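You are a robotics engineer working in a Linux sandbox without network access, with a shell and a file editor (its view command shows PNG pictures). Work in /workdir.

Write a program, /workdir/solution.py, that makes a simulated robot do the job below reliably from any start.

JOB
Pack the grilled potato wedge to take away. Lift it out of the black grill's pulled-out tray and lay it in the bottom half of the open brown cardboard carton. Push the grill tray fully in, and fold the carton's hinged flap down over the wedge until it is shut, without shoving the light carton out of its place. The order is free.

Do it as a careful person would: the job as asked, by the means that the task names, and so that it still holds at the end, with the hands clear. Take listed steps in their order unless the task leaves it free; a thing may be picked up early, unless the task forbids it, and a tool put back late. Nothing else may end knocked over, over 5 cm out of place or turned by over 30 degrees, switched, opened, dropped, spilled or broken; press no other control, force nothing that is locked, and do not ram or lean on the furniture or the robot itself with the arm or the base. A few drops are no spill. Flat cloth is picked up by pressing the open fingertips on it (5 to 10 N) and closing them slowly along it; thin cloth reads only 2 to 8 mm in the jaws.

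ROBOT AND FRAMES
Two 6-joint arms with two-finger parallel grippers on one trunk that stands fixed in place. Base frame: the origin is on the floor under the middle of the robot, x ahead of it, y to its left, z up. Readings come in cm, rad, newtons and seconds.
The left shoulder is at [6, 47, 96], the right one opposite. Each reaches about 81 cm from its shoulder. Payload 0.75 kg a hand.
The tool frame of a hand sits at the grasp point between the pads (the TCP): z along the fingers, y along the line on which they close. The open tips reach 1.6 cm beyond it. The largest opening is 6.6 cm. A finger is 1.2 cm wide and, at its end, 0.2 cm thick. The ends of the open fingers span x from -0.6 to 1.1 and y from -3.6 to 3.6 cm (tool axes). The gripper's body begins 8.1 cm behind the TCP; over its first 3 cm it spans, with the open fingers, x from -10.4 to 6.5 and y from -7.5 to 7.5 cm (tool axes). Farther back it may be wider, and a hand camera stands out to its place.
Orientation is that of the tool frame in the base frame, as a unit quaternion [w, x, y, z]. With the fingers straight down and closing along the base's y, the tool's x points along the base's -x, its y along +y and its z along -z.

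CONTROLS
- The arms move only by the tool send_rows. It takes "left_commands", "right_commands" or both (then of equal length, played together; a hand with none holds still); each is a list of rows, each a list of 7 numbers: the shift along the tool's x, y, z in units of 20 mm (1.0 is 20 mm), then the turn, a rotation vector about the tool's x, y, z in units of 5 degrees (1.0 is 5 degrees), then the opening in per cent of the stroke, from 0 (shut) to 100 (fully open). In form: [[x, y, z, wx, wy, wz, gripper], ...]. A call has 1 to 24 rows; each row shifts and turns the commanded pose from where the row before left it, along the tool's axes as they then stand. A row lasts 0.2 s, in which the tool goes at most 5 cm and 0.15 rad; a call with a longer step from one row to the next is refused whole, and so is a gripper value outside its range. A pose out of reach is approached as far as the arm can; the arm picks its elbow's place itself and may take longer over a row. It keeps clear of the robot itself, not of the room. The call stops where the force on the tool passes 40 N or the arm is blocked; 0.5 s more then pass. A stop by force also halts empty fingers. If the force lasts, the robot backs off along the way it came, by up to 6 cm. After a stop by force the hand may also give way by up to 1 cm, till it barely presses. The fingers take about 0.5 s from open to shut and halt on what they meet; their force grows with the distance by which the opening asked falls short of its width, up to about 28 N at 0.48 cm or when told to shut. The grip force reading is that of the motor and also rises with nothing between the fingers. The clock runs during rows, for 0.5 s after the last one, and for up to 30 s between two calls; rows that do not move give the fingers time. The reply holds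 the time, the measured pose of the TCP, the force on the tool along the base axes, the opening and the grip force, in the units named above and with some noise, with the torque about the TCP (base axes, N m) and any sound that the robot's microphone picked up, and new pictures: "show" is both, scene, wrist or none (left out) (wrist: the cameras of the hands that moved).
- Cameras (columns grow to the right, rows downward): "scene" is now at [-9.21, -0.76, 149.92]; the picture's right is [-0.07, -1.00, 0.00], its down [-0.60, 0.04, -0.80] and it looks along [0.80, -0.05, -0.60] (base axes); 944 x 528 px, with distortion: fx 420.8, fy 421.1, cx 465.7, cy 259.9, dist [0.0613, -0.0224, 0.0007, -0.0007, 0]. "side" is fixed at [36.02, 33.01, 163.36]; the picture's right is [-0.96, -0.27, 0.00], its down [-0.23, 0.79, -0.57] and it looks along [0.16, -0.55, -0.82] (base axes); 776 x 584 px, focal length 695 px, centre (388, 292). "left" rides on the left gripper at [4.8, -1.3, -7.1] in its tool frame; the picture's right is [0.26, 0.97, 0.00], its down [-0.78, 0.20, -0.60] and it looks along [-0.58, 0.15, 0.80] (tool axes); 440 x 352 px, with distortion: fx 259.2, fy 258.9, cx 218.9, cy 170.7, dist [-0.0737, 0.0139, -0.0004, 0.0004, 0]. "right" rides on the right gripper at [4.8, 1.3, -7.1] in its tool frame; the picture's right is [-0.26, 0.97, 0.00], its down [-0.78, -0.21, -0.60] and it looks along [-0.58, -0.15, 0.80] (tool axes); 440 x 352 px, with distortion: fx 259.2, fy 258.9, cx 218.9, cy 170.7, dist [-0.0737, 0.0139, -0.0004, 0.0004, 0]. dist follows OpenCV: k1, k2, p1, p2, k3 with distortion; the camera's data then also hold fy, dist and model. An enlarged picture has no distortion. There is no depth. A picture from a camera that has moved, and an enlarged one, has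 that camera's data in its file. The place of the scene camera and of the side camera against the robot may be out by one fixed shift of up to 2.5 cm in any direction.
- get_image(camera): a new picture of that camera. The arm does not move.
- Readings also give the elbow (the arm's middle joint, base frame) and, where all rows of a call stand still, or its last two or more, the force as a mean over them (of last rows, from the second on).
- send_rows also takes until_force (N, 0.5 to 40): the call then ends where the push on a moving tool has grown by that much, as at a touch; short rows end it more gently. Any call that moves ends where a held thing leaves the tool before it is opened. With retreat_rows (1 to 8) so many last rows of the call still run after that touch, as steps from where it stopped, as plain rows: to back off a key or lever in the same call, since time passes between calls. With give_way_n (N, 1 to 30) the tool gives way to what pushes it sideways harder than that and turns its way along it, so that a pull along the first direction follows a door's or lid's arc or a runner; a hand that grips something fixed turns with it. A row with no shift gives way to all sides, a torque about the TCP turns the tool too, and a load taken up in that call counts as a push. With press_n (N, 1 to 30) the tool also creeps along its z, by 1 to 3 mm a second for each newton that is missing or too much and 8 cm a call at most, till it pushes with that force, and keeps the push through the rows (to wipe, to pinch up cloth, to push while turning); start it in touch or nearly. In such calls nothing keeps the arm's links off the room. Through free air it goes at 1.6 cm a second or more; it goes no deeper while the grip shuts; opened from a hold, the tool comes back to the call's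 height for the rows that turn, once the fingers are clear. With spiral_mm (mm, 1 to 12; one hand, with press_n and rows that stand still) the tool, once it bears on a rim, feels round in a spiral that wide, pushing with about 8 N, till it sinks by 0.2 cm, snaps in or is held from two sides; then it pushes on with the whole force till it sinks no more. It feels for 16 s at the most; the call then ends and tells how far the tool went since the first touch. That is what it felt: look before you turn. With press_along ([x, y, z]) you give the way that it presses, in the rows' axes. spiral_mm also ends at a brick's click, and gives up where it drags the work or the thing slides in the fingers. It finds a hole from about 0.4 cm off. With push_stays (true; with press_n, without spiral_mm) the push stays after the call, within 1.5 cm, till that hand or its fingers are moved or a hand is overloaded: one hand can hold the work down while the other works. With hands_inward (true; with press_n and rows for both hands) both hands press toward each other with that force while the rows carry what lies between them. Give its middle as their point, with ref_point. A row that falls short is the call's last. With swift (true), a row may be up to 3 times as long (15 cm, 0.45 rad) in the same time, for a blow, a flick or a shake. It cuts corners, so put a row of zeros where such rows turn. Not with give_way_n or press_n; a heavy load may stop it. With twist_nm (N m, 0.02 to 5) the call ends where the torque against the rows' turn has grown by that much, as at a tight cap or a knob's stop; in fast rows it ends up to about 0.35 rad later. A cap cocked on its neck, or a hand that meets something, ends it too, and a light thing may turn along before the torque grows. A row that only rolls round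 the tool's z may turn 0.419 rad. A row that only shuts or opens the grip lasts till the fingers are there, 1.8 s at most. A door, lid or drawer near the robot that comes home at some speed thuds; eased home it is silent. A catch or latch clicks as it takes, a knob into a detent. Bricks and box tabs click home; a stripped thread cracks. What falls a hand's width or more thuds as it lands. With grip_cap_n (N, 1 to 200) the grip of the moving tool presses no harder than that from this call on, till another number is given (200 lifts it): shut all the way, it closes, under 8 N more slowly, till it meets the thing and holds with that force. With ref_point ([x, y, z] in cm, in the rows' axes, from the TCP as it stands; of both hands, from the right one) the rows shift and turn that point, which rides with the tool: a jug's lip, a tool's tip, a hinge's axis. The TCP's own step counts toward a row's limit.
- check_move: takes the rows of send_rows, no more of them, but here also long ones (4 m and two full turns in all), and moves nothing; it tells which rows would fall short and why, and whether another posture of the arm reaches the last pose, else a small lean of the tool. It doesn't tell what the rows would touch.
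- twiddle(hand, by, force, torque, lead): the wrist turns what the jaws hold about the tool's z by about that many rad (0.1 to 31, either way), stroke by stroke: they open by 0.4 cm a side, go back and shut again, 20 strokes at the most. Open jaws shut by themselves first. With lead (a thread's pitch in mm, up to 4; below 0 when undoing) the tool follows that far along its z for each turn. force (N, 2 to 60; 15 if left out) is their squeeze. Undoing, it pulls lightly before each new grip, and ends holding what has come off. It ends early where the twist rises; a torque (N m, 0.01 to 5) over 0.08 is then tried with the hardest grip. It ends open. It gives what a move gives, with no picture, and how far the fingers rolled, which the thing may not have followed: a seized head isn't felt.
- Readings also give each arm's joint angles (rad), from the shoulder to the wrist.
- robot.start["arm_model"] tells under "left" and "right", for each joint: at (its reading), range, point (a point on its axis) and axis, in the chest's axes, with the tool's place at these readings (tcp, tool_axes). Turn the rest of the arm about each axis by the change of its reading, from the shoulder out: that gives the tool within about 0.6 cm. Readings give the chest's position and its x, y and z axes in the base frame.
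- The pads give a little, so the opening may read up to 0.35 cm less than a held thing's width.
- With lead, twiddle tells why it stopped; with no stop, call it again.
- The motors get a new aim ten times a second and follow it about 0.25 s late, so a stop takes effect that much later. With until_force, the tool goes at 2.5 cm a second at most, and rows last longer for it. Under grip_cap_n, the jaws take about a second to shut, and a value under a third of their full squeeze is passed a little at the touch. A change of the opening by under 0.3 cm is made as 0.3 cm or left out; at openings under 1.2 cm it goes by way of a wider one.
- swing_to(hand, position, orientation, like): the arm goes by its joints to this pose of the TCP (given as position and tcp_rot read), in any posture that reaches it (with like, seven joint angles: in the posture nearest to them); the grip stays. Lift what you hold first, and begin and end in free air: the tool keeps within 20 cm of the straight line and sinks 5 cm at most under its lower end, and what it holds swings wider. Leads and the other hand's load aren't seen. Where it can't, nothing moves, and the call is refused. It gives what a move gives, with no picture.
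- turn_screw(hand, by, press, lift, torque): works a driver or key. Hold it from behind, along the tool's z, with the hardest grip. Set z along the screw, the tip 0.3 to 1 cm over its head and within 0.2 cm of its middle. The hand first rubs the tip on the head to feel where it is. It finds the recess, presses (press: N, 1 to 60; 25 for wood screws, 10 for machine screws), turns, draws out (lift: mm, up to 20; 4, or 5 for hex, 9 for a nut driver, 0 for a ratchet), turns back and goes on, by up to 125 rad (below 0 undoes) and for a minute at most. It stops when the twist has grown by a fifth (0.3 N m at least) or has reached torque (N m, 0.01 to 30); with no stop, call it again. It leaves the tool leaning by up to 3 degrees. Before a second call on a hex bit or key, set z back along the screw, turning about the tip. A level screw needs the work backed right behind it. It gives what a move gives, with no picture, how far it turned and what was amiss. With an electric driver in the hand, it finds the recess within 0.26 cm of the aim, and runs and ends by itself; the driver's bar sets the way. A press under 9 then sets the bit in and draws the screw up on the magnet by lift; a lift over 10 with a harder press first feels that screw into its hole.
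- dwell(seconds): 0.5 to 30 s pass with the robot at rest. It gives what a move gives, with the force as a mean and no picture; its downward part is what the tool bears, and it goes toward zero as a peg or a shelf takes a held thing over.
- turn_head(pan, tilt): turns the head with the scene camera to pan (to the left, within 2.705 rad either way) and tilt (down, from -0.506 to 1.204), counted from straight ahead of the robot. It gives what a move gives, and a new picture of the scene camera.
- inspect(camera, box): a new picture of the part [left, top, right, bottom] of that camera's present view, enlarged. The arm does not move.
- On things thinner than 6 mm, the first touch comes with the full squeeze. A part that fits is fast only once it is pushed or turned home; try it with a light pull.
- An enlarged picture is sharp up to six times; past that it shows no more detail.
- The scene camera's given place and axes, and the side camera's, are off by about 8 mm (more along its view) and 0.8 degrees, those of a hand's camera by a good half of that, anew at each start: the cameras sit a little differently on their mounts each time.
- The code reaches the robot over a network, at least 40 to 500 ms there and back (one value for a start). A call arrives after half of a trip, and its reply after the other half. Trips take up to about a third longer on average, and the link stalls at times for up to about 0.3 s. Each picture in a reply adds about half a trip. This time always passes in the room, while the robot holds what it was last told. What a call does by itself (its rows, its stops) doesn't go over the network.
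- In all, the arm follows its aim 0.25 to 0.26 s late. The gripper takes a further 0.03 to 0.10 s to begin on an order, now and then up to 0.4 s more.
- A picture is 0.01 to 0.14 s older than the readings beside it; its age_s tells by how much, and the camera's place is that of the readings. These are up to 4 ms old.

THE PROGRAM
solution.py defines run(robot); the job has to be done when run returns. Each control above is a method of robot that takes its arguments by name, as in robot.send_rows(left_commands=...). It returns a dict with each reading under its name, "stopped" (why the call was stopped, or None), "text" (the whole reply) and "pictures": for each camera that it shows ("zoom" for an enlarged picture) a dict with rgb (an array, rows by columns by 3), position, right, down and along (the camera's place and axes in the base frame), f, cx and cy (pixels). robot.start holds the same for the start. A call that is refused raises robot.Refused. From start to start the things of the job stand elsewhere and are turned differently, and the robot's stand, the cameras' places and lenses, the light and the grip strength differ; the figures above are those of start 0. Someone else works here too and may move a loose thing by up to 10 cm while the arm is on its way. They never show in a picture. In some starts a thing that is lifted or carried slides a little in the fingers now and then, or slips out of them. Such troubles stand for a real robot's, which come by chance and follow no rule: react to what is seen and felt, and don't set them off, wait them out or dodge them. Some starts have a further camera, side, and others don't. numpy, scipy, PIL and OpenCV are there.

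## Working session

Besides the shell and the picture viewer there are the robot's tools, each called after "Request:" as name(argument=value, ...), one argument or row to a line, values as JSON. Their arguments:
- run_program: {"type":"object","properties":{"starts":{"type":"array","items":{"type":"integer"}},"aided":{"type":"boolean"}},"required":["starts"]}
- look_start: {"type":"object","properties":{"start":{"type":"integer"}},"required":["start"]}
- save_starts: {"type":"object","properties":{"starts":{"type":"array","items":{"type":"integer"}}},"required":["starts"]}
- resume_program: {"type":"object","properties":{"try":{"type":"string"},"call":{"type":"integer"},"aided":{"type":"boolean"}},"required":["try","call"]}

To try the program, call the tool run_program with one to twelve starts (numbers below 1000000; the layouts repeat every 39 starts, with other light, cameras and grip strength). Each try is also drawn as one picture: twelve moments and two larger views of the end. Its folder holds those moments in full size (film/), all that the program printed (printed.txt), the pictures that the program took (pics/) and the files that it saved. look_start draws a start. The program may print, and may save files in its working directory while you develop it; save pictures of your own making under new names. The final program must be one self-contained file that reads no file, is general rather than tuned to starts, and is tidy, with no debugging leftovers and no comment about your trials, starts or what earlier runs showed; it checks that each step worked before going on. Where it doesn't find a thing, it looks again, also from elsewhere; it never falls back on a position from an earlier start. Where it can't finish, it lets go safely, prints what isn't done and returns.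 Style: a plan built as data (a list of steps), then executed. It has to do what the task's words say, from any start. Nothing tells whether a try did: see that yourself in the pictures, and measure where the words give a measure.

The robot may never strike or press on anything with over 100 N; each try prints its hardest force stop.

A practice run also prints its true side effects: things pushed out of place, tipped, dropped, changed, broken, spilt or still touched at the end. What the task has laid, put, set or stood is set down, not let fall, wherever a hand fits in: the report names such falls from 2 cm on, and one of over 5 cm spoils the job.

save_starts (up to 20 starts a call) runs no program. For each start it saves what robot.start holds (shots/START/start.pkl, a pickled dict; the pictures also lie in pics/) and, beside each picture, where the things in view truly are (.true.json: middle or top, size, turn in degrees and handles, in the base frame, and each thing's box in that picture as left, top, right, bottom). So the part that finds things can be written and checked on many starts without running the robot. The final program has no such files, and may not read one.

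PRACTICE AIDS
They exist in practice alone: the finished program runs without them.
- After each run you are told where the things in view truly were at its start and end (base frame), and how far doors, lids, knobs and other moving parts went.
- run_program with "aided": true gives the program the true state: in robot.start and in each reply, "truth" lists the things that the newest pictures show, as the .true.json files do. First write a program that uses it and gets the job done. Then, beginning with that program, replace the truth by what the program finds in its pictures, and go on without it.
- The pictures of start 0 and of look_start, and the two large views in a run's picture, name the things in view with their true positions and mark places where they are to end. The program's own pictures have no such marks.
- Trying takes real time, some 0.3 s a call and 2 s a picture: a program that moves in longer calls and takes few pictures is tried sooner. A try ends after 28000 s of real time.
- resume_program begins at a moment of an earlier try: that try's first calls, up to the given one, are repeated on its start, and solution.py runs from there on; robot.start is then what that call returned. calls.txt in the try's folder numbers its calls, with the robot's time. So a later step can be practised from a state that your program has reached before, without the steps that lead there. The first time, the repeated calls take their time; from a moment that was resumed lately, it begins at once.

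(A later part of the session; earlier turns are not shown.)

```bash
cd /workdir && cat src/a_base.py && cat dev/t_cem.py dev/world.py
```

```text
"""Pack a potato wedge: lay it in the carton, push the grill tray in, fold the flap shut.

Lengths are in cm and angles in rad. The world is the base frame as the scene camera sees it; each
arm learns how its own readings differ from that. A hand pose is six numbers: the place of the TCP,
the yaw of the tool's -x, and the lean of the fingers (a horizontal vector as long as the angle).
"""
import itertools
from dataclasses import dataclass, replace
from typing import Callable

import cv2
import numpy as np
from scipy.interpolate import BSpline
from scipy.ndimage import map_coordinates
from scipy.optimize import least_squares
from scipy.spatial.transform import Rotation

X, Y, Z = np.eye(3)
FINGERS_DOWN = np.diag([-1.0, 1.0, -1.0])


class Setback(Exception):
    """A step did not go as planned; the message says what was seen or felt."""


# ---------------------------------------------------------------------------------------- geometry

def turn(vector):
    """Rotation matrices from rotation vectors."""
    vector = np.asarray(vector, float)
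    return Rotation.from_rotvec(vector.reshape(-1, 3)).as_matrix().reshape(vector.shape + (3,))


def about(axis, angle):
    return turn(np.asarray(angle, float)[..., None] * axis)


def wrap(angle):
    return (angle + np.pi) % (2 * np.pi) - np.pi


def heading(yaw):
    return np.stack([np.cos(yaw), np.sin(yaw), np.zeros_like(yaw)], -1)


def bearing(vector):
    return np.arctan2(vector[..., 1], vector[..., 0])


def length(vector):
    return np.linalg.norm(vector, axis=-1)


def choices(*options):
    """Every combination of the options, as one array for each of them."""
    return np.array(list(itertools.product(*options)), float).T


def frames(poses):
    """The tool's axes, as columns, for hand poses."""
    lean = np.stack([poses[..., 5], -poses[..., 4], np.zeros_like(poses[..., 4])], -1)
    return turn(lean) @ about(Z, poses[..., 3]) @ FINGERS_DOWN


def pose_of(place, frame):
    fingers = frame[:, 2]
    across = max(length(fingers[:2]), 1e-9)
    lean = fingers[:2] / across * np.arctan2(across, -fingers[2])
    upright = turn([lean[1], -lean[0], 0]).T @ frame
    return np.r_[place, bearing(-upright[:, 0]), lean]


def poses_at(place, yaw, pitch, roll, point):
    """Poses that put a point of the tool at a place; pitch leans along the yaw, roll across it."""
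    lean = pitch[:, None] * heading(yaw) + roll[:, None] * heading(yaw + np.pi / 2)
    poses = np.c_[np.broadcast_to(place, lean.shape), yaw, lean[:, :2]]
    poses[:, :3] -= (frames(poses) @ point[..., None])[..., 0]
    return poses


def shifted(poses, by):
    by = np.asarray(by, float)
    return poses + np.concatenate([by, np.zeros_like(by)], -1)


def between(start, end, step, swing=0.1):
    """Poses from just after start up to end, at most step and swing apart."""
    gap = end - start
    count = int(max(length(gap[:3]) / step, length(gap[3:]) / swing)) + 1
    return start + np.arange(1, count + 1)[:, None] / count * gap


@dataclass(frozen=True)
class Box:
    """Something to keep the hand away from. The fingers may touch it where their radius is under touch."""
    centre: np.ndarray
    axes: np.ndarray
    half: np.ndarray
    margin: float
    touch: float = 0.0

    @classmethod
    def spanning(cls, origin, axes, low, high, margin, touch=0.0):
        low, high = np.array(low, float), np.array(high, float)
        return cls(origin + axes @ (low + high) / 2, axes, np.abs(high - low) / 2, margin, touch)

    def distance(self, points):
        excess = np.abs((points - self.centre) @ self.axes) - self.half
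        return length(np.maximum(excess, 0)) + np.minimum(excess.max(-1), 0)


# -------------------------------------------------------------------------------------- the things

@dataclass(frozen=True)
class Carton:
    """A clamshell of two tapered halves. Yaw points from the hinge to the front wall."""
    base: np.ndarray
    yaw: float
    flap: float

    FLOOR, RIM, HEIGHT, CORNER = 5.5, 6.5, 3.6, 0.7
    HINGE, FLAP_MIDDLE, FLAP_TOP, FLAP_DEPTH = 6.62, 6.7, 5.65, 3.45
    TAB_HALF, TAB_START, TAB_END = 1.85, 12.9, 14.4
    THICKNESS = 0.25

    @property
    def axes(self):
        return about(Z, self.yaw)

    @property
    def hinge(self):
        return self.base + self.axes @ [-self.HINGE, 0, self.HEIGHT]

    @property
    def flap_axes(self):
        """Columns: away from the hinge, along the hinge, out of the flap's top."""
        return self.axes @ about(Y, -self.flap)

    @property
    def middle(self):
        return (self.base + self.hinge + self.flap_axes @ [self.FLAP_MIDDLE, 0, self.FLAP_DEPTH]) / 2

    @classmethod
    def rounded_square(cls, half, height):
        arc = heading(np.linspace(0, np.pi / 2, 4)) * cls.CORNER + [half - cls.CORNER, half - cls.CORNER, height]
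        return np.concatenate([arc * [a, b, 1] for a in (1, -1) for b in (1, -1)])

    def hulls(self):
        """Corner points of the bottom half, the flap and its tab."""
        bottom = np.r_[self.rounded_square(self.FLOOR, 0), self.rounded_square(self.RIM, self.HEIGHT)]
        flap = np.r_[self.rounded_square(self.RIM, 0), self.rounded_square(self.FLAP_TOP, self.FLAP_DEPTH)]
        tab = choices((self.TAB_START, self.TAB_END), (-self.TAB_HALF, self.TAB_HALF), (0.1, 0.25)).T
        hinge, flap_axes = self.hinge, self.flap_axes
        return [self.base + bottom @ self.axes.T,
                hinge + (flap + self.FLAP_MIDDLE * X) @ flap_axes.T,
                hinge + tab @ flap_axes.T]

    @classmethod
    def walls(cls, origin, axes, lower, upper, height, margin):
        slant = np.arctan2(upper - lower, height)
        half = np.array([0.1, max(lower, upper) - 0.3, np.hypot(upper - lower, height) / 2])
        sides = [axes @ about(Z, quarter * np.pi / 2) for quarter in range(4)]
        return [Box(origin + side @ [(lower + upper) / 2, 0, height / 2], side @ about(Y, slant), half, margin)
                for side in sides]

    def bottom_boxes(self, margin=1.8):
        return self.walls(self.base, self.axes, self.FLOOR, self.RIM, self.HEIGHT, margin)

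    def flap_boxes(self, margin=2.2):
        """The flap's top, its tab and its four walls."""
        axes, top = self.flap_axes, self.FLAP_TOP
        centre = self.hinge + axes[:, 0] * self.FLAP_MIDDLE
        return [Box.spanning(centre, axes, (-top, -top, self.FLAP_DEPTH - 0.2), (top, top, self.FLAP_DEPTH), margin),
                Box.spanning(self.hinge, axes, (self.TAB_START, -self.TAB_HALF, 0),
                             (self.TAB_END, self.TAB_HALF, 0.3), margin),
                *self.walls(centre, axes, self.RIM, top, self.FLAP_DEPTH, margin)]

    def boxes(self):
        return self.bottom_boxes() + self.flap_boxes()

    def gap(self, points):
        """How far points on the worktop lie from the carton's foot."""
        return length(np.maximum(np.abs((points - self.base) @ self.axes)[..., :2] - self.FLOOR, 0))

    def adjusted(self, change):
        return Carton(self.base + change[:3], self.yaw + change[3], self.flap + change[4])

    def differs(self, other):
        """How far, roughly, any part lies from the same part of the other."""
        return max(length(a - b).max() for a, b in zip(self.hulls(), other.hulls()))


@dataclass(frozen=True)
class Grill:
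    """Front is the foot of the middle of its front face, yaw points inward, out is the tray's travel."""
    front: np.ndarray
    yaw: float
    out: float = 0.0

    HALF_WIDTH, DEPTH, HEIGHT, SLOT, TABLE_EDGE = 19.8, 24.7, 9.2, 6.2, 20.0
    RUNNER = (0.1, 17.55, 5.0)
    TRAY_HALF, TRAY_FLOOR, TRAY_RIM, TRAY_WALL, TRAY_LIP = 18.0, 2.0, 3.4, 1.7, 2.8

    @property
    def axes(self):
        return about(Z, self.yaw)

    def local(self, point):
        return (point - self.front) @ self.axes

    def at(self, inward, left, up):
        return self.front + self.axes @ [inward, left, up]

    def box(self, low, high, margin, touch=0.0):
        return Box.spanning(self.front, self.axes, low, high, margin, touch)

    def body_boxes(self):
        """The housing round its slot, and the waffle iron and the round pail in a row with it."""
        wide, half = self.HALF_WIDTH, self.TRAY_HALF
        return [self.box((0, -wide, self.SLOT), (self.DEPTH, wide, self.HEIGHT), 1.8),
                self.box((0, half, 0), (self.DEPTH, wide, self.HEIGHT), 1.5),
                self.box((0, -half, 0), (self.DEPTH, -wide, self.HEIGHT), 1.5),
                self.box((1, wide, 0), (self.DEPTH, wide + 21, self.HEIGHT), 1.5),
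                *[Box(self.at(20.5, 50.4, 11), about(Z, sixth * np.pi / 3), np.array([9.3, 5.4, 11]), 2.0)
                  for sixth in range(3)]]

    def tray_boxes(self):
        half, wall, rim = self.TRAY_HALF, -self.out - self.TRAY_WALL, self.TRAY_RIM
        return [self.box((wall, -half, 0), (5, half, self.TRAY_FLOOR), 1.5, touch=1.0),
                self.box((wall, half - 0.4, 0), (0, half + 0.2, rim), 0.8),
                self.box((wall, 0.4 - half, 0), (0, -half - 0.2, rim), 0.8),
                self.box((-self.out - self.TRAY_LIP, -half, 0), (wall + 0.4, half, rim), 0.8)]

    def in_tray(self, point):
        inward, left, _ = self.local(point)
        return -self.out - self.TRAY_WALL < inward < 4 and abs(left) < self.TRAY_HALF


@dataclass(frozen=True)
class Wedge:
    """Foot is the point on its support under its middle; seen is how much of its length showed."""
    foot: np.ndarray
    yaw: float
    seen: float

    LENGTH, HALF_WIDTH, HALF_HEIGHT = 6.8, 0.85, 0.6
from world import *
import time,pickle
from multiprocessing import Pool
from scipy.interpolate import BSpline
CARRY_HEIGHT=4.7
def risk(path,load,carton,grill):
    mid=path[...,:3]+frames(path)@load.mean(0)
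    above=np.maximum(mid[...,2]-carton.base[2]-CARRY_HEIGHT-1.1,0)
    near=np.clip(1.5-carton.gap(mid)/5,0,1)
    inward=grill.local(mid)[...,0]
    off=np.clip(-Grill.TABLE_EDGE+1.5-inward,0,2)+np.clip(inward+1,0,1)
    return above,near,off
def plan2(arm,end,load,carton,grill,boxes,pop=48,rounds=12,seeds=2):
    start,table=arm.pose,carton.base[2]
    boxes=boxes+carton.bottom_boxes(margin=1.1)+carton.flap_boxes()
    limit=max(EASY_REACH+1,length(arm.wrists(np.array([start,end]))).max())
    ends=np.array([start,end]);ends[:,2]=CARRY_HEIGHT
    K=3
    basis=BSpline.design_matrix(np.linspace(0,1,24),np.r_[0,0,np.linspace(0,1,K+1),1,1],2).toarray()
    def paths(vias):
        n=len(vias)
        poses=basis@np.concatenate([np.broadcast_to(ends[:1],(n,1,6)),vias,np.broadcast_to(ends[1:],(n,1,6))],1)
        return arm.drawn_in(resting(poses,table+np.maximum(poses[...,2],CARRY_HEIGHT),2*Wedge.HALF_WIDTH,load),limit)
    def costs(vias):
        p=paths(vias);d=np.diff(p,axis=1);step=length(d[...,:3])
        above,near,off=risk(p[:,1:],load,carton,grill)
        crowd=arm.crowding(p.reshape(-1,6),arm.width,boxes,load).reshape(len(p),-1)
        c=(np.maximum(step,20*length(d[...,3:]))*(0.05+0.4*off+np.minimum(above,4)*0.08*near+0.008*above)).sum(1)
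        return c+20*crowd[:,1:-1].max(1)**2+2*(crowd**2).sum(1)+0.2*np.minimum(arm.strain(p),10).sum(1)+(np.maximum(step-3,0)**2).sum(1)
    radius,angle,height=choices((12,17),np.arange(12)*np.pi/6,(CARRY_HEIGHT,11,20))
    share=np.array([.35,.65,.9])[:,None]
    line=ends[0]+share*(ends[1]-ends[0])
    vias=np.tile(line,(len(radius),1,1))
    via=carton.base[:2]+radius[:,None]*heading(angle)[:,:2]
    vias[:,0,:2]=(start[:2]+via)/2;vias[:,1,:2]=via;vias[:,2,:2]=(via+2*end[:2])/3
    vias[:,:,2]=height[:,None]
    c=costs(vias);rng=np.random.default_rng(0);best=(np.inf,None)
    picks=[np.argmin(np.where(height==h,c,np.inf)) for h in (CARRY_HEIGHT,11,20)]
    for k in picks:
        mean,spread=vias[k],np.tile([2.5,2.5,2,.5,.2,.2],(K,1))
        for _ in range(rounds):
            tr=mean+spread*rng.standard_normal((pop,K,6));tr[0]=mean
            cc=costs(tr);o=np.argsort(cc)[:pop//6]
            if cc[o[0]]<best[0]:best=(cc[o[0]],tr[o[0]])
            spread=0.5*spread+0.5*np.sqrt(((tr[o]-mean)**2).mean(0));mean=tr[o].mean(0)
    return paths(best[1][None])[0]
def danger(p,load,job):
    f=np.concatenate([between(a,b,0.5) for a,b in zip(p,p[1:])]);s=np.r_[0,length(np.diff(f[:,:3],axis=0))]
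    above,near,off=risk(f,load,job.carton,job.grill)
    return (s*(above>1)*(near>.7)).sum(),(s*(off>0.9)).sum(),above.max(),s.sum()
def one(x):
    seed,side,start,h=x
    job,w=world(seed) if seed<20 else random_world(seed)
    arm=job.arms[side=='left'];put(arm,start);boxes=job.obstacles()
    l=plan_laying(arm,job.carton,boxes,h,np.arange(-4,5)*.1,arm.pose[3])
    bx=job.fixtures()+job.grill.tray_boxes()+job.carton.bottom_boxes(margin=1.1)+job.carton.flap_boxes()
    out=[seed,np.degrees(wrap(job.carton.yaw))]
    for f in(plan_carry,):
        t=time.time();p=f(arm,l.pose,h.load,job.carton,job.grill,job.fixtures()+job.grill.tray_boxes());t=time.time()-t
        p=np.r_[p,resting(p[-1:],80+4.7,1.7,h.load)]
        fine=np.concatenate([between(a,b,0.7) for a,b in zip(p,p[1:])])
        out+=[*danger(p,h.load,job),arm.crowding(fine,1.4,bx,h.load).max(),length(p[:,4:]).max(),t,len(eased(p,2.6))]
    return tuple(out)
if __name__=='__main__':
    hard=[59,0,64,42,94,4,96,46,84,9,49,54,75,11,55,26,56,57,43,6,81,89,30,69,45,53,60,91,35,14,27,1,2,3]
    with Pool(2) as P:res=P.map(one,[x for x in pickle.load(open('/tmp/prep.pkl','rb')) if x[0] in hard])
    for r in sorted(res,key=lambda r:r[1]):print(('%3d yaw%5.0f'+' | dang%3.0f off%3.0f top%3.0f len%3.0f cr%.2f lean%.1f t%2.0f n%d')%r)
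    print(np.mean(res,0))
"""offline jobs built from the truth of saved starts"""
import sys;sys.path.insert(0,'/workdir/dev')
from util import *
import prog
from prog import *
np.set_printoptions(precision=2,suppress=True,linewidth=200)
class Fake:
    def __init__(s,start):s.start=start
def world(s):
    T=truth(s);job=Job(Fake(load(s)));job.table=80.0
    job.carton=Carton(np.array(T['floor']['top'])-0.2*Z,np.radians(T['floor']['yaw']-90),np.radians(110.2))
    g=np.array(T['party grill']['centre']) if 'party grill' in T else np.array(T['grill tray']['centre'])+[21.3,1.2,0];job.grill=Grill(np.r_[g[:2]+[-12.4,-0.87],80],np.radians(4),17.0)
    w=T.get('potato wedge')
    wedge=w and Wedge(np.r_[w['centre'][:2],82.0],np.radians(w['yaw']),6.8)
    return job,wedge
if __name__=='__main__':
    for s in range(20):
        job,w=world(s);c=job.carton
        print(s,c.base[:2],round(np.degrees(wrap(c.yaw))),'flap mid',(c.hinge+c.flap_axes@[6.7,0,1.7])[:2],'grill',job.grill.front[:2],'wedge',w and (job.grill.local(w.foot)[:2],round(np.degrees(w.yaw))))
def random_world(seed):
    rng=np.random.default_rng(seed);job,_=world(0)
    tx=rng.choice([35.2,35.2,40.2,40.2,40.2,45.2,50.2]);ty=-40.2 if tx<36 and rng.random()<.3 else -35.2
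    job.grill=Grill(np.array([tx+8.9,ty+0.33,80]),np.radians(4),17.0)
    while True:
        job.carton=Carton(np.array([tx+rng.uniform(-7.2,2.8),ty+rng.uniform(26,42),80]),rng.uniform(-np.pi,np.pi),np.radians(110.2))
        pts=np.concatenate(job.carton.hulls())
        if min(b.distance(pts).min() for b in job.grill.tray_boxes()+job.grill.body_boxes())>0.7:break
    return job,Wedge(np.array([tx+rng.uniform(-7,8),ty+rng.uniform(-4,14),82.0]),rng.uniform(-np.pi,np.pi),6.8)
def put(arm,pose):
    arm.read_angles=arm.angles(pose);_,_,p,f=linkage(arm.read_angles);arm.read_place=p+arm.anchor;arm.read_frame=f;arm.width=1.4
```

```bash
cd /workdir && sed -n '/^def loose_wedges/,$p' src/b_vision.py; grep -n '^def \|^class ' src/b_vision.py
```

```text
def loose_wedges(picture, carton, grill):
    """What may be the wedge, in the tray or on the worktop; the likeliest first."""
    table, floor, found = grill.front[2], grill.front[2] + Grill.TRAY_FLOOR, []
    for patch in patches(wedge_coloured(picture, carton, grill)):
        yellow, around = np.median(picture.yellow[patch]), picture.yellow[grown(patch, 5) & ~grown(patch, 2)]
        if not 0.25 < np.median(picture.tan[patch]) < 0.45 or np.mean(around > 0.55 * yellow) > 0.35:
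            continue
        in_tray = grill.in_tray(picture.cast(pixels_of(patch).mean(0), floor + Wedge.HALF_HEIGHT))
        wedge = measure_wedge(picture, patch, floor if in_tray else table)
        if wedge and (in_tray or yellow > 26 and grill.local(wedge.foot)[0] < 3):
            found.append((yellow * (1.5 if in_tray else 1), wedge))
    return [wedge for _, wedge in sorted(found, key=lambda entry: -entry[0])]


def floor_mark(picture, carton):
    """How clearly something of the wedge's shape is less blue than the carton's floor on both its sides.

    A shadow shifts the hue as well, and so vanishes for one of the mixes.
    """
    x, y, yaw = choices(*[np.arange(-4.5, 4.6, 0.3)] * 2, np.arange(16) * np.pi / 16)
    spines = np.c_[x, y, 0 * x + Wedge.HALF_HEIGHT][:, None] + np.linspace(-2, 2, 5)[:, None] * heading(yaw)[:, None]
    inside = np.abs(spines[..., :2]).max((1, 2)) < Carton.FLOOR - 0.5
    flanks = np.multiply.outer([-1.7, 0, 1.7], heading(yaw[inside] + np.pi / 2)[:, None])
    pixels = picture.project(carton.base + (spines[inside] + flanks) @ carton.axes.T)
    blur = 0.2 * picture.scale(carton.base)
    tints = np.array([sample(blueness(picture, blur, mix), pixels) for mix in (0.5, 0.9, 1.3)])
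    contrast = np.nan_to_num(tints[:, ::2] - tints[:, 1:2]).min((0, 1))
    return np.sort(contrast, 1)[:, 1].max()
9:class Picture:
63:def grown(mask, by):
67:def sample(image, pixels, outside=np.nan):
71:def climb(score, start, reaches, count):
81:def finger_offset(picture, half_opening):
105:def silhouette(pixel_sets, spacing=4):
125:def tan_edges(picture, pixels, normals, reach):
144:class CartonFit:
160:def twisted_hulls(carton, twist, pivot):
164:def fit_carton(picture, prior, start, spread, pivot):
195:def slide_to_match(picture, hull_sets, shrink=4):
210:def search_carton(picture, base, flaps, height_spread):
229:def sight_carton(picture, carton, tcp, place_spread):
241:def patches(mask):
248:def pixels_of(patch):
252:def grill_probes(reach):
268:def locate_grill(picture, table, near=None):
301:def tray_travel(picture, grill):
314:def measure_wedge(picture, patch, support):
337:def blueness(picture, blur, mix):
344:def wedge_coloured(picture, carton, grill):
354:def loose_wedges(picture, carton, grill):
368:def floor_mark(picture, carton):
```

```bash
cd /workdir && sort runs/042_start82/printed.txt | uniq -c | cut -c1-170; sed -n '/^def measure_wedge/,/^def loose_wedges/p' src/b_vision.py; for s in 6 2 5; do echo == $s; sed -n '/injected drop/,$p' runs/043_start$s/log.txt | grep -E 'wedge_in W|seen_again|plan_catch|plan_grasp|PRINT|floor_mark' | cut -c1-170 | head -24; grep -m1 'survey None' runs/043_start$s/log.txt; done
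```

```text
      1 Not done: find the wedge and make room round it; fold the flap shut; lay the wedge in the carton; lift the wedge out; push the tray in
     14 find the wedge and make room round it: there is no room for the fingers round the wedge
      1 lay the wedge in the carton: the right arm was stopped: stopped in row 16 (right hand): the held thing left the tool; the commanded pose is now the measured one
def measure_wedge(picture, patch, support):
    """The wedge that this patch shows if it lies on this support, else None.

    What lies off the axis of the patch's thick part is a reflection in the tray's wall.
    """
    weights = cv2.distanceTransform(np.uint8(patch), cv2.DIST_L2, 5)[patch].astype(float) ** 4
    points = picture.cast(pixels_of(patch), support + Wedge.HALF_HEIGHT)[:, :2]
    _, directions = np.linalg.eigh(np.cov(points.T, aweights=weights))
    near = np.abs((points - np.average(points, 0, weights)) @ directions[:, 0]) < 1.4
    if near.mean() < 0.65:
        return None
    points = points[near]
    _, directions = np.linalg.eigh(np.cov(points.T))
    low, high = np.percentile(points @ directions, [0.5, 99.5], axis=0)
    width, span = high - low
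    if not (3 < span < 8.6 and width > 0.9 and span > 1.4 * width):
        return None
    middle = directions @ [points.mean(0) @ directions[:, 0], (low[1] + high[1]) / 2]
    yaw = bearing(directions[:, 1])
    along, across = ((points - middle) @ about(Z, yaw)[:2, :2]).T
    return Wedge(np.r_[middle, support], wrap(yaw + np.pi * (np.polyfit(along, across, 2)[0] > 0)), span)


def blueness(picture, blur, mix):
    """A measure of hue that is lower for the wedge than for card; mix allows for the hue of shadows."""
    blurred = cv2.GaussianBlur(np.float32(picture.rgb), (0, 0), blur)
    red, green, blue = np.moveaxis(np.log(blurred + 4), -1, 0)
    return blue - green - mix * (green - red)


def wedge_coloured(picture, carton, grill):
    """The tan pixels apart from the carton and, outside the tray, from its reflection in the worktop."""
    outline, hue = picture.cover(carton.hulls()), blueness(picture, 1.5, 0.9)
    card = hue[outline & (picture.tan > TAN)]
    mirrored = hue > (np.median(card) - 0.02 if len(card) > 500 else np.inf)
    tray = choices((-grill.out - Grill.TRAY_LIP, 0), (-Grill.TRAY_HALF, Grill.TRAY_HALF), (0, Grill.TRAY_RIM)).T
    mirrored &= ~picture.cover([grill.front + tray @ grill.axes.T])
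    return (picture.tan > 0.21) & ~mirrored & ~grown(outline, np.clip(0.6 * picture.scale(carton.middle), 1, 20))


def loose_wedges(picture, carton, grill):
== 6
PRINT lay the wedge in the carton: injected drop
> wedge_in Wedge([43.81 -5.06 78.17], 1.66, 5.50) [0.0s]
> floor_mark 0.003 [0.1s]
> floor_mark 0.005 [0.1s]
> plan_grasp (Move([43.31 -4.1  80.11  1.66  0.26  0.02], [-0.26 -0.02  0.97], 1.35, 22.75), Hold(0.000, -0.26, 0.70)) [0.2s]
> plan_grasp (Move([43.34 -4.79 80.3  -1.48  0.29 -0.27], [-0.28  0.27  0.92], 1.32, 24.02), Hold(0.30, 0.26, -0.70)) [0.1s]
> floor_mark 0.005 [0.1s]
> floor_mark 0.005 [0.1s]
> wedge_in Wedge([44.25 -5.09 78.17], 1.68, 5.83) [0.0s]
> plan_grasp (Move([43.81 -4.83 80.11  1.68  0.26  0.03], [-0.26 -0.03  0.97], 1.33, 21.20), Hold(0.000, -0.26, 0.000)) [0.2s]
> plan_grasp (Move([43.86 -5.52 80.3  -1.46  0.29 -0.27], [-0.28  0.26  0.92], 1.32, 23.24), Hold(0.30, 0.26, 0.000)) [0.1s]
> plan_catch (Move([43.09 -3.65 80.23  1.68  0.37 -0.18], [-0.36  0.18  0.92], 1.22, 20.32), Hold(-0.22, -0.35, 1.50)) [0.7s]
> plan_catch (Move([43.13 -4.24 80.35 -1.46  0.37 -0.18], [-0.36  0.18  0.92], 1.22, 20.22), Hold(0.22, 0.35, -1.50)) [0.4s]
PRINT find the wedge and make room round it: there is no room for the fingers round the wedge
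> wedge_in Wedge([44.24 -5.01 78.17], 1.66, 5.82) [0.0s]
> floor_mark 0.005 [0.1s]
> floor_mark 0.005 [0.1s]
> plan_grasp (Move([43.8  -4.75 80.11  1.66  0.26  0.02], [-0.26 -0.02  0.97], 1.33, 21.42), Hold(0.000, -0.26, 0.000)) [0.1s]
> plan_grasp (Move([43.9  -6.14 80.3  -1.48  0.29 -0.28], [-0.28  0.27  0.92], 1.31, 23.73), Hold(0.30, 0.26, 0.70)) [0.1s]
> plan_grasp (Move([43.8  -4.75 80.11  1.66  0.26  0.02], [-0.26 -0.02  0.97], 1.33, 21.42), Hold(0.000, -0.26, 0.000)) [0.1s]
> plan_grasp (Move([43.9  -6.14 80.3  -1.48  0.29 -0.28], [-0.28  0.27  0.92], 1.31, 23.73), Hold(0.30, 0.26, 0.70)) [0.1s]
> plan_catch (Move([43.1  -3.56 80.23  1.66  0.37 -0.19], [-0.36  0.18  0.92], 1.22, 20.49), Hold(-0.22, -0.35, 1.50)) [0.6s]
> plan_catch (Move([43.13 -4.14 80.35 -1.48  0.37 -0.19], [-0.36  0.18  0.92], 1.22, 20.32), Hold(0.22, 0.35, -1.50)) [0.4s]
PRINT find the wedge and make room round it: there is no room for the fingers round the wedge
    survey None carton Carton([35.4  -4.63 78.15], 1.58, 1.92) grill Grill([ 50.06 -35.7   78.17], 0.067, 17.20)
== 2
PRINT lay the wedge in the carton: injected drop
> wedge_in Wedge([43.35 -3.33 79.91], 0.110, 6.81) [0.0s]
> wedge_in Wedge([43.72 -3.17 79.91], -3.07, 6.83) [0.0s]
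> wedge_in Wedge([43.74 -3.17 79.91], -3.07, 6.81) [0.0s]
> floor_mark 0.004 [0.1s]
> floor_mark 0.004 [0.1s]
> plan_grasp (Move([43.69 -2.85 82.04  0.11  0.33 -0.23], [-0.32  0.22  0.92], 1.30, 23.05), Hold(0.30, -0.26, 0.000)) [0.1s]
> plan_grasp (Move([42.91 -2.96 81.85  0.11  0.03 -0.26], [-0.03  0.26  0.97], 1.29, 21.38), Hold(0.000, -0.26, -0.70)) [0.1s]
> wedge_in Wedge([43.73 -3.18 79.91], -3.08, 6.84) [0.0s]
> wedge_in Wedge([43.74 -3.17 79.91], -3.07, 6.81) [0.0s]
> floor_mark 0.004 [0.1s]
> floor_mark 0.006 [0.1s]
> plan_grasp (Move([44.05 -3.57 81.85  0.07 -0.02  0.26], [ 0.02 -0.26  0.97], 1.43, 24.94), Hold(0.000, 0.26, 0.000)) [0.1s]
> plan_grasp (Move([43.44 -3.56 82.05 -0.33  0.65  0.05], [-0.61 -0.05  0.79], 1.41, 33.49), Hold(0.60, 0.26, 0.000)) [0.0s]
> plan_catch (Move([41.   -4.12 82.15  2.41 -0.09  0.55], [ 0.09 -0.53  0.85], 0.89, 15.59), Hold(0.44, -0.35, 2.25)) [0.7s]
> plan_catch (Move([43.21 -2.21 81.94  0.07  0.02 -0.35], [-0.02  0.34  0.94], 1.09, 19.12), Hold(0.000, -0.35, -0.75)) [0.4s]
> seen_again Wedge([43.61 -3.35 79.91], -3.13, 7.17) [0.0s]
! seen_again Setback('the wedge is no longer where it was seen')
PRINT find the wedge and make room round it: the wedge is no longer where it was seen
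> floor_mark 0.007 [0.1s]
> floor_mark 0.004 [0.1s]
> wedge_in Wedge([43.44 -3.15 79.91], -3.02, 6.83) [0.0s]
> plan_grasp (Move([43.79 -3.52 81.85  0.12 -0.03  0.26], [ 0.03 -0.26  0.97], 1.43, 25.31), Hold(0.000, 0.26, 0.000)) [0.1s]
> plan_grasp (Move([43.17 -3.55 82.05 -0.28  0.65  0.08], [-0.6  -0.08  0.79], 1.39, 32.27), Hold(0.60, 0.26, 0.000)) [0.0s]
    survey None carton Carton([42.74  4.58 79.78], -0.020, 1.93) grill Grill([ 50.06 -33.42  79.91], 0.069, 17.20)
== 5
PRINT lay the wedge in the carton: injected drop
> wedge_in Wedge([ 37.5  -17.7   80.15], -0.98, 3.67) [0.0s]
> wedge_in Wedge([ 39.45 -17.21  80.15], -0.89, 4.34) [0.0s]
> wedge_in Wedge([ 39.4  -17.17  80.15], -0.89, 4.45) [0.0s]
> floor_mark 0.004 [0.0s]
> floor_mark 0.005 [0.1s]
> plan_grasp (Move([ 38.8  -15.71  82.09   2.05  -0.23  -0.12], [0. 0. 1.], 0.71, 10.11), Hold(0.000, 0.26, 1.30)) [0.2s]
> plan_grasp (Move([ 38.8  -16.03  82.24  -0.49   0.54  -0.58], [-0.6   0.32  0.73], 1.31, 27.75), Hold(0.75, -0.26, -0.70)) [0.0s]
> floor_mark 0.004 [0.1s]
> floor_mark 0.004 [0.1s]
> wedge_in Wedge([ 36.74 -15.69  80.15], -1.08, 3.72) [0.0s]
> plan_grasp (Move([ 37.86 -16.91  82.09  -1.08  -0.23  -0.12], [0.23 0.12 0.97], 0.37, 23.92), Hold(0.000, -0.26, 1.30)) [0.2s]
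> plan_grasp (Move([ 37.33 -15.91  82.29  -0.88   0.18  -0.63], [-0.17  0.58  0.79], 1.32, 46.26), Hold(0.60, -0.26, 0.70)) [0.0s]
> plan_catch (Move([ 37.22 -17.77  82.12   2.86  -0.17   0.21], [ 0.17 -0.2   0.96], 0.141, 6.84), Hold(0.22, -0.150, -2.25)) [1.3s]
> plan_catch (Move([ 37.38 -16.36  82.36  -0.28   0.54  -0.52], [-0.49  0.47  0.73], 1.44, 32.30), Hold(0.66, -0.35, 1.50)) [0.2s]
> seen_again Wedge([ 36.75 -15.62  80.15], -0.86, 3.99) [0.0s]
> seen_again Wedge([ 36.96 -15.63  80.15], -0.88, 3.80) [0.0s]
> seen_again Wedge([ 37.   -15.7   80.15], -0.74, 3.78) [0.0s]
PRINT find the wedge and make room round it: the wedge lies otherwise than it first seemed
> wedge_in Wedge([ 36.69 -15.51  80.15], -0.86, 4.05) [0.0s]
> floor_mark 0.003 [0.0s]
> floor_mark 0.005 [0.1s]
> plan_grasp (Move([ 37.63 -16.2   82.09  -1.26  -0.25  -0.08], [0.24 0.08 0.97], 0.55, 26.50), Hold(0.000, -0.26, 0.70)) [0.1s]
> plan_grasp (Move([ 36.51 -14.92  82.24  -0.46   0.56  -0.56], [-0.5   0.51  0.7 ], 1.38, 44.00), Hold(0.75, -0.26, 0.000)) [0.0s]
    survey None carton Carton([34.39 -7.56 80.05], 5.12, 1.93) grill Grill([ 49.38 -35.92  80.15], 0.069, 17.30)
```

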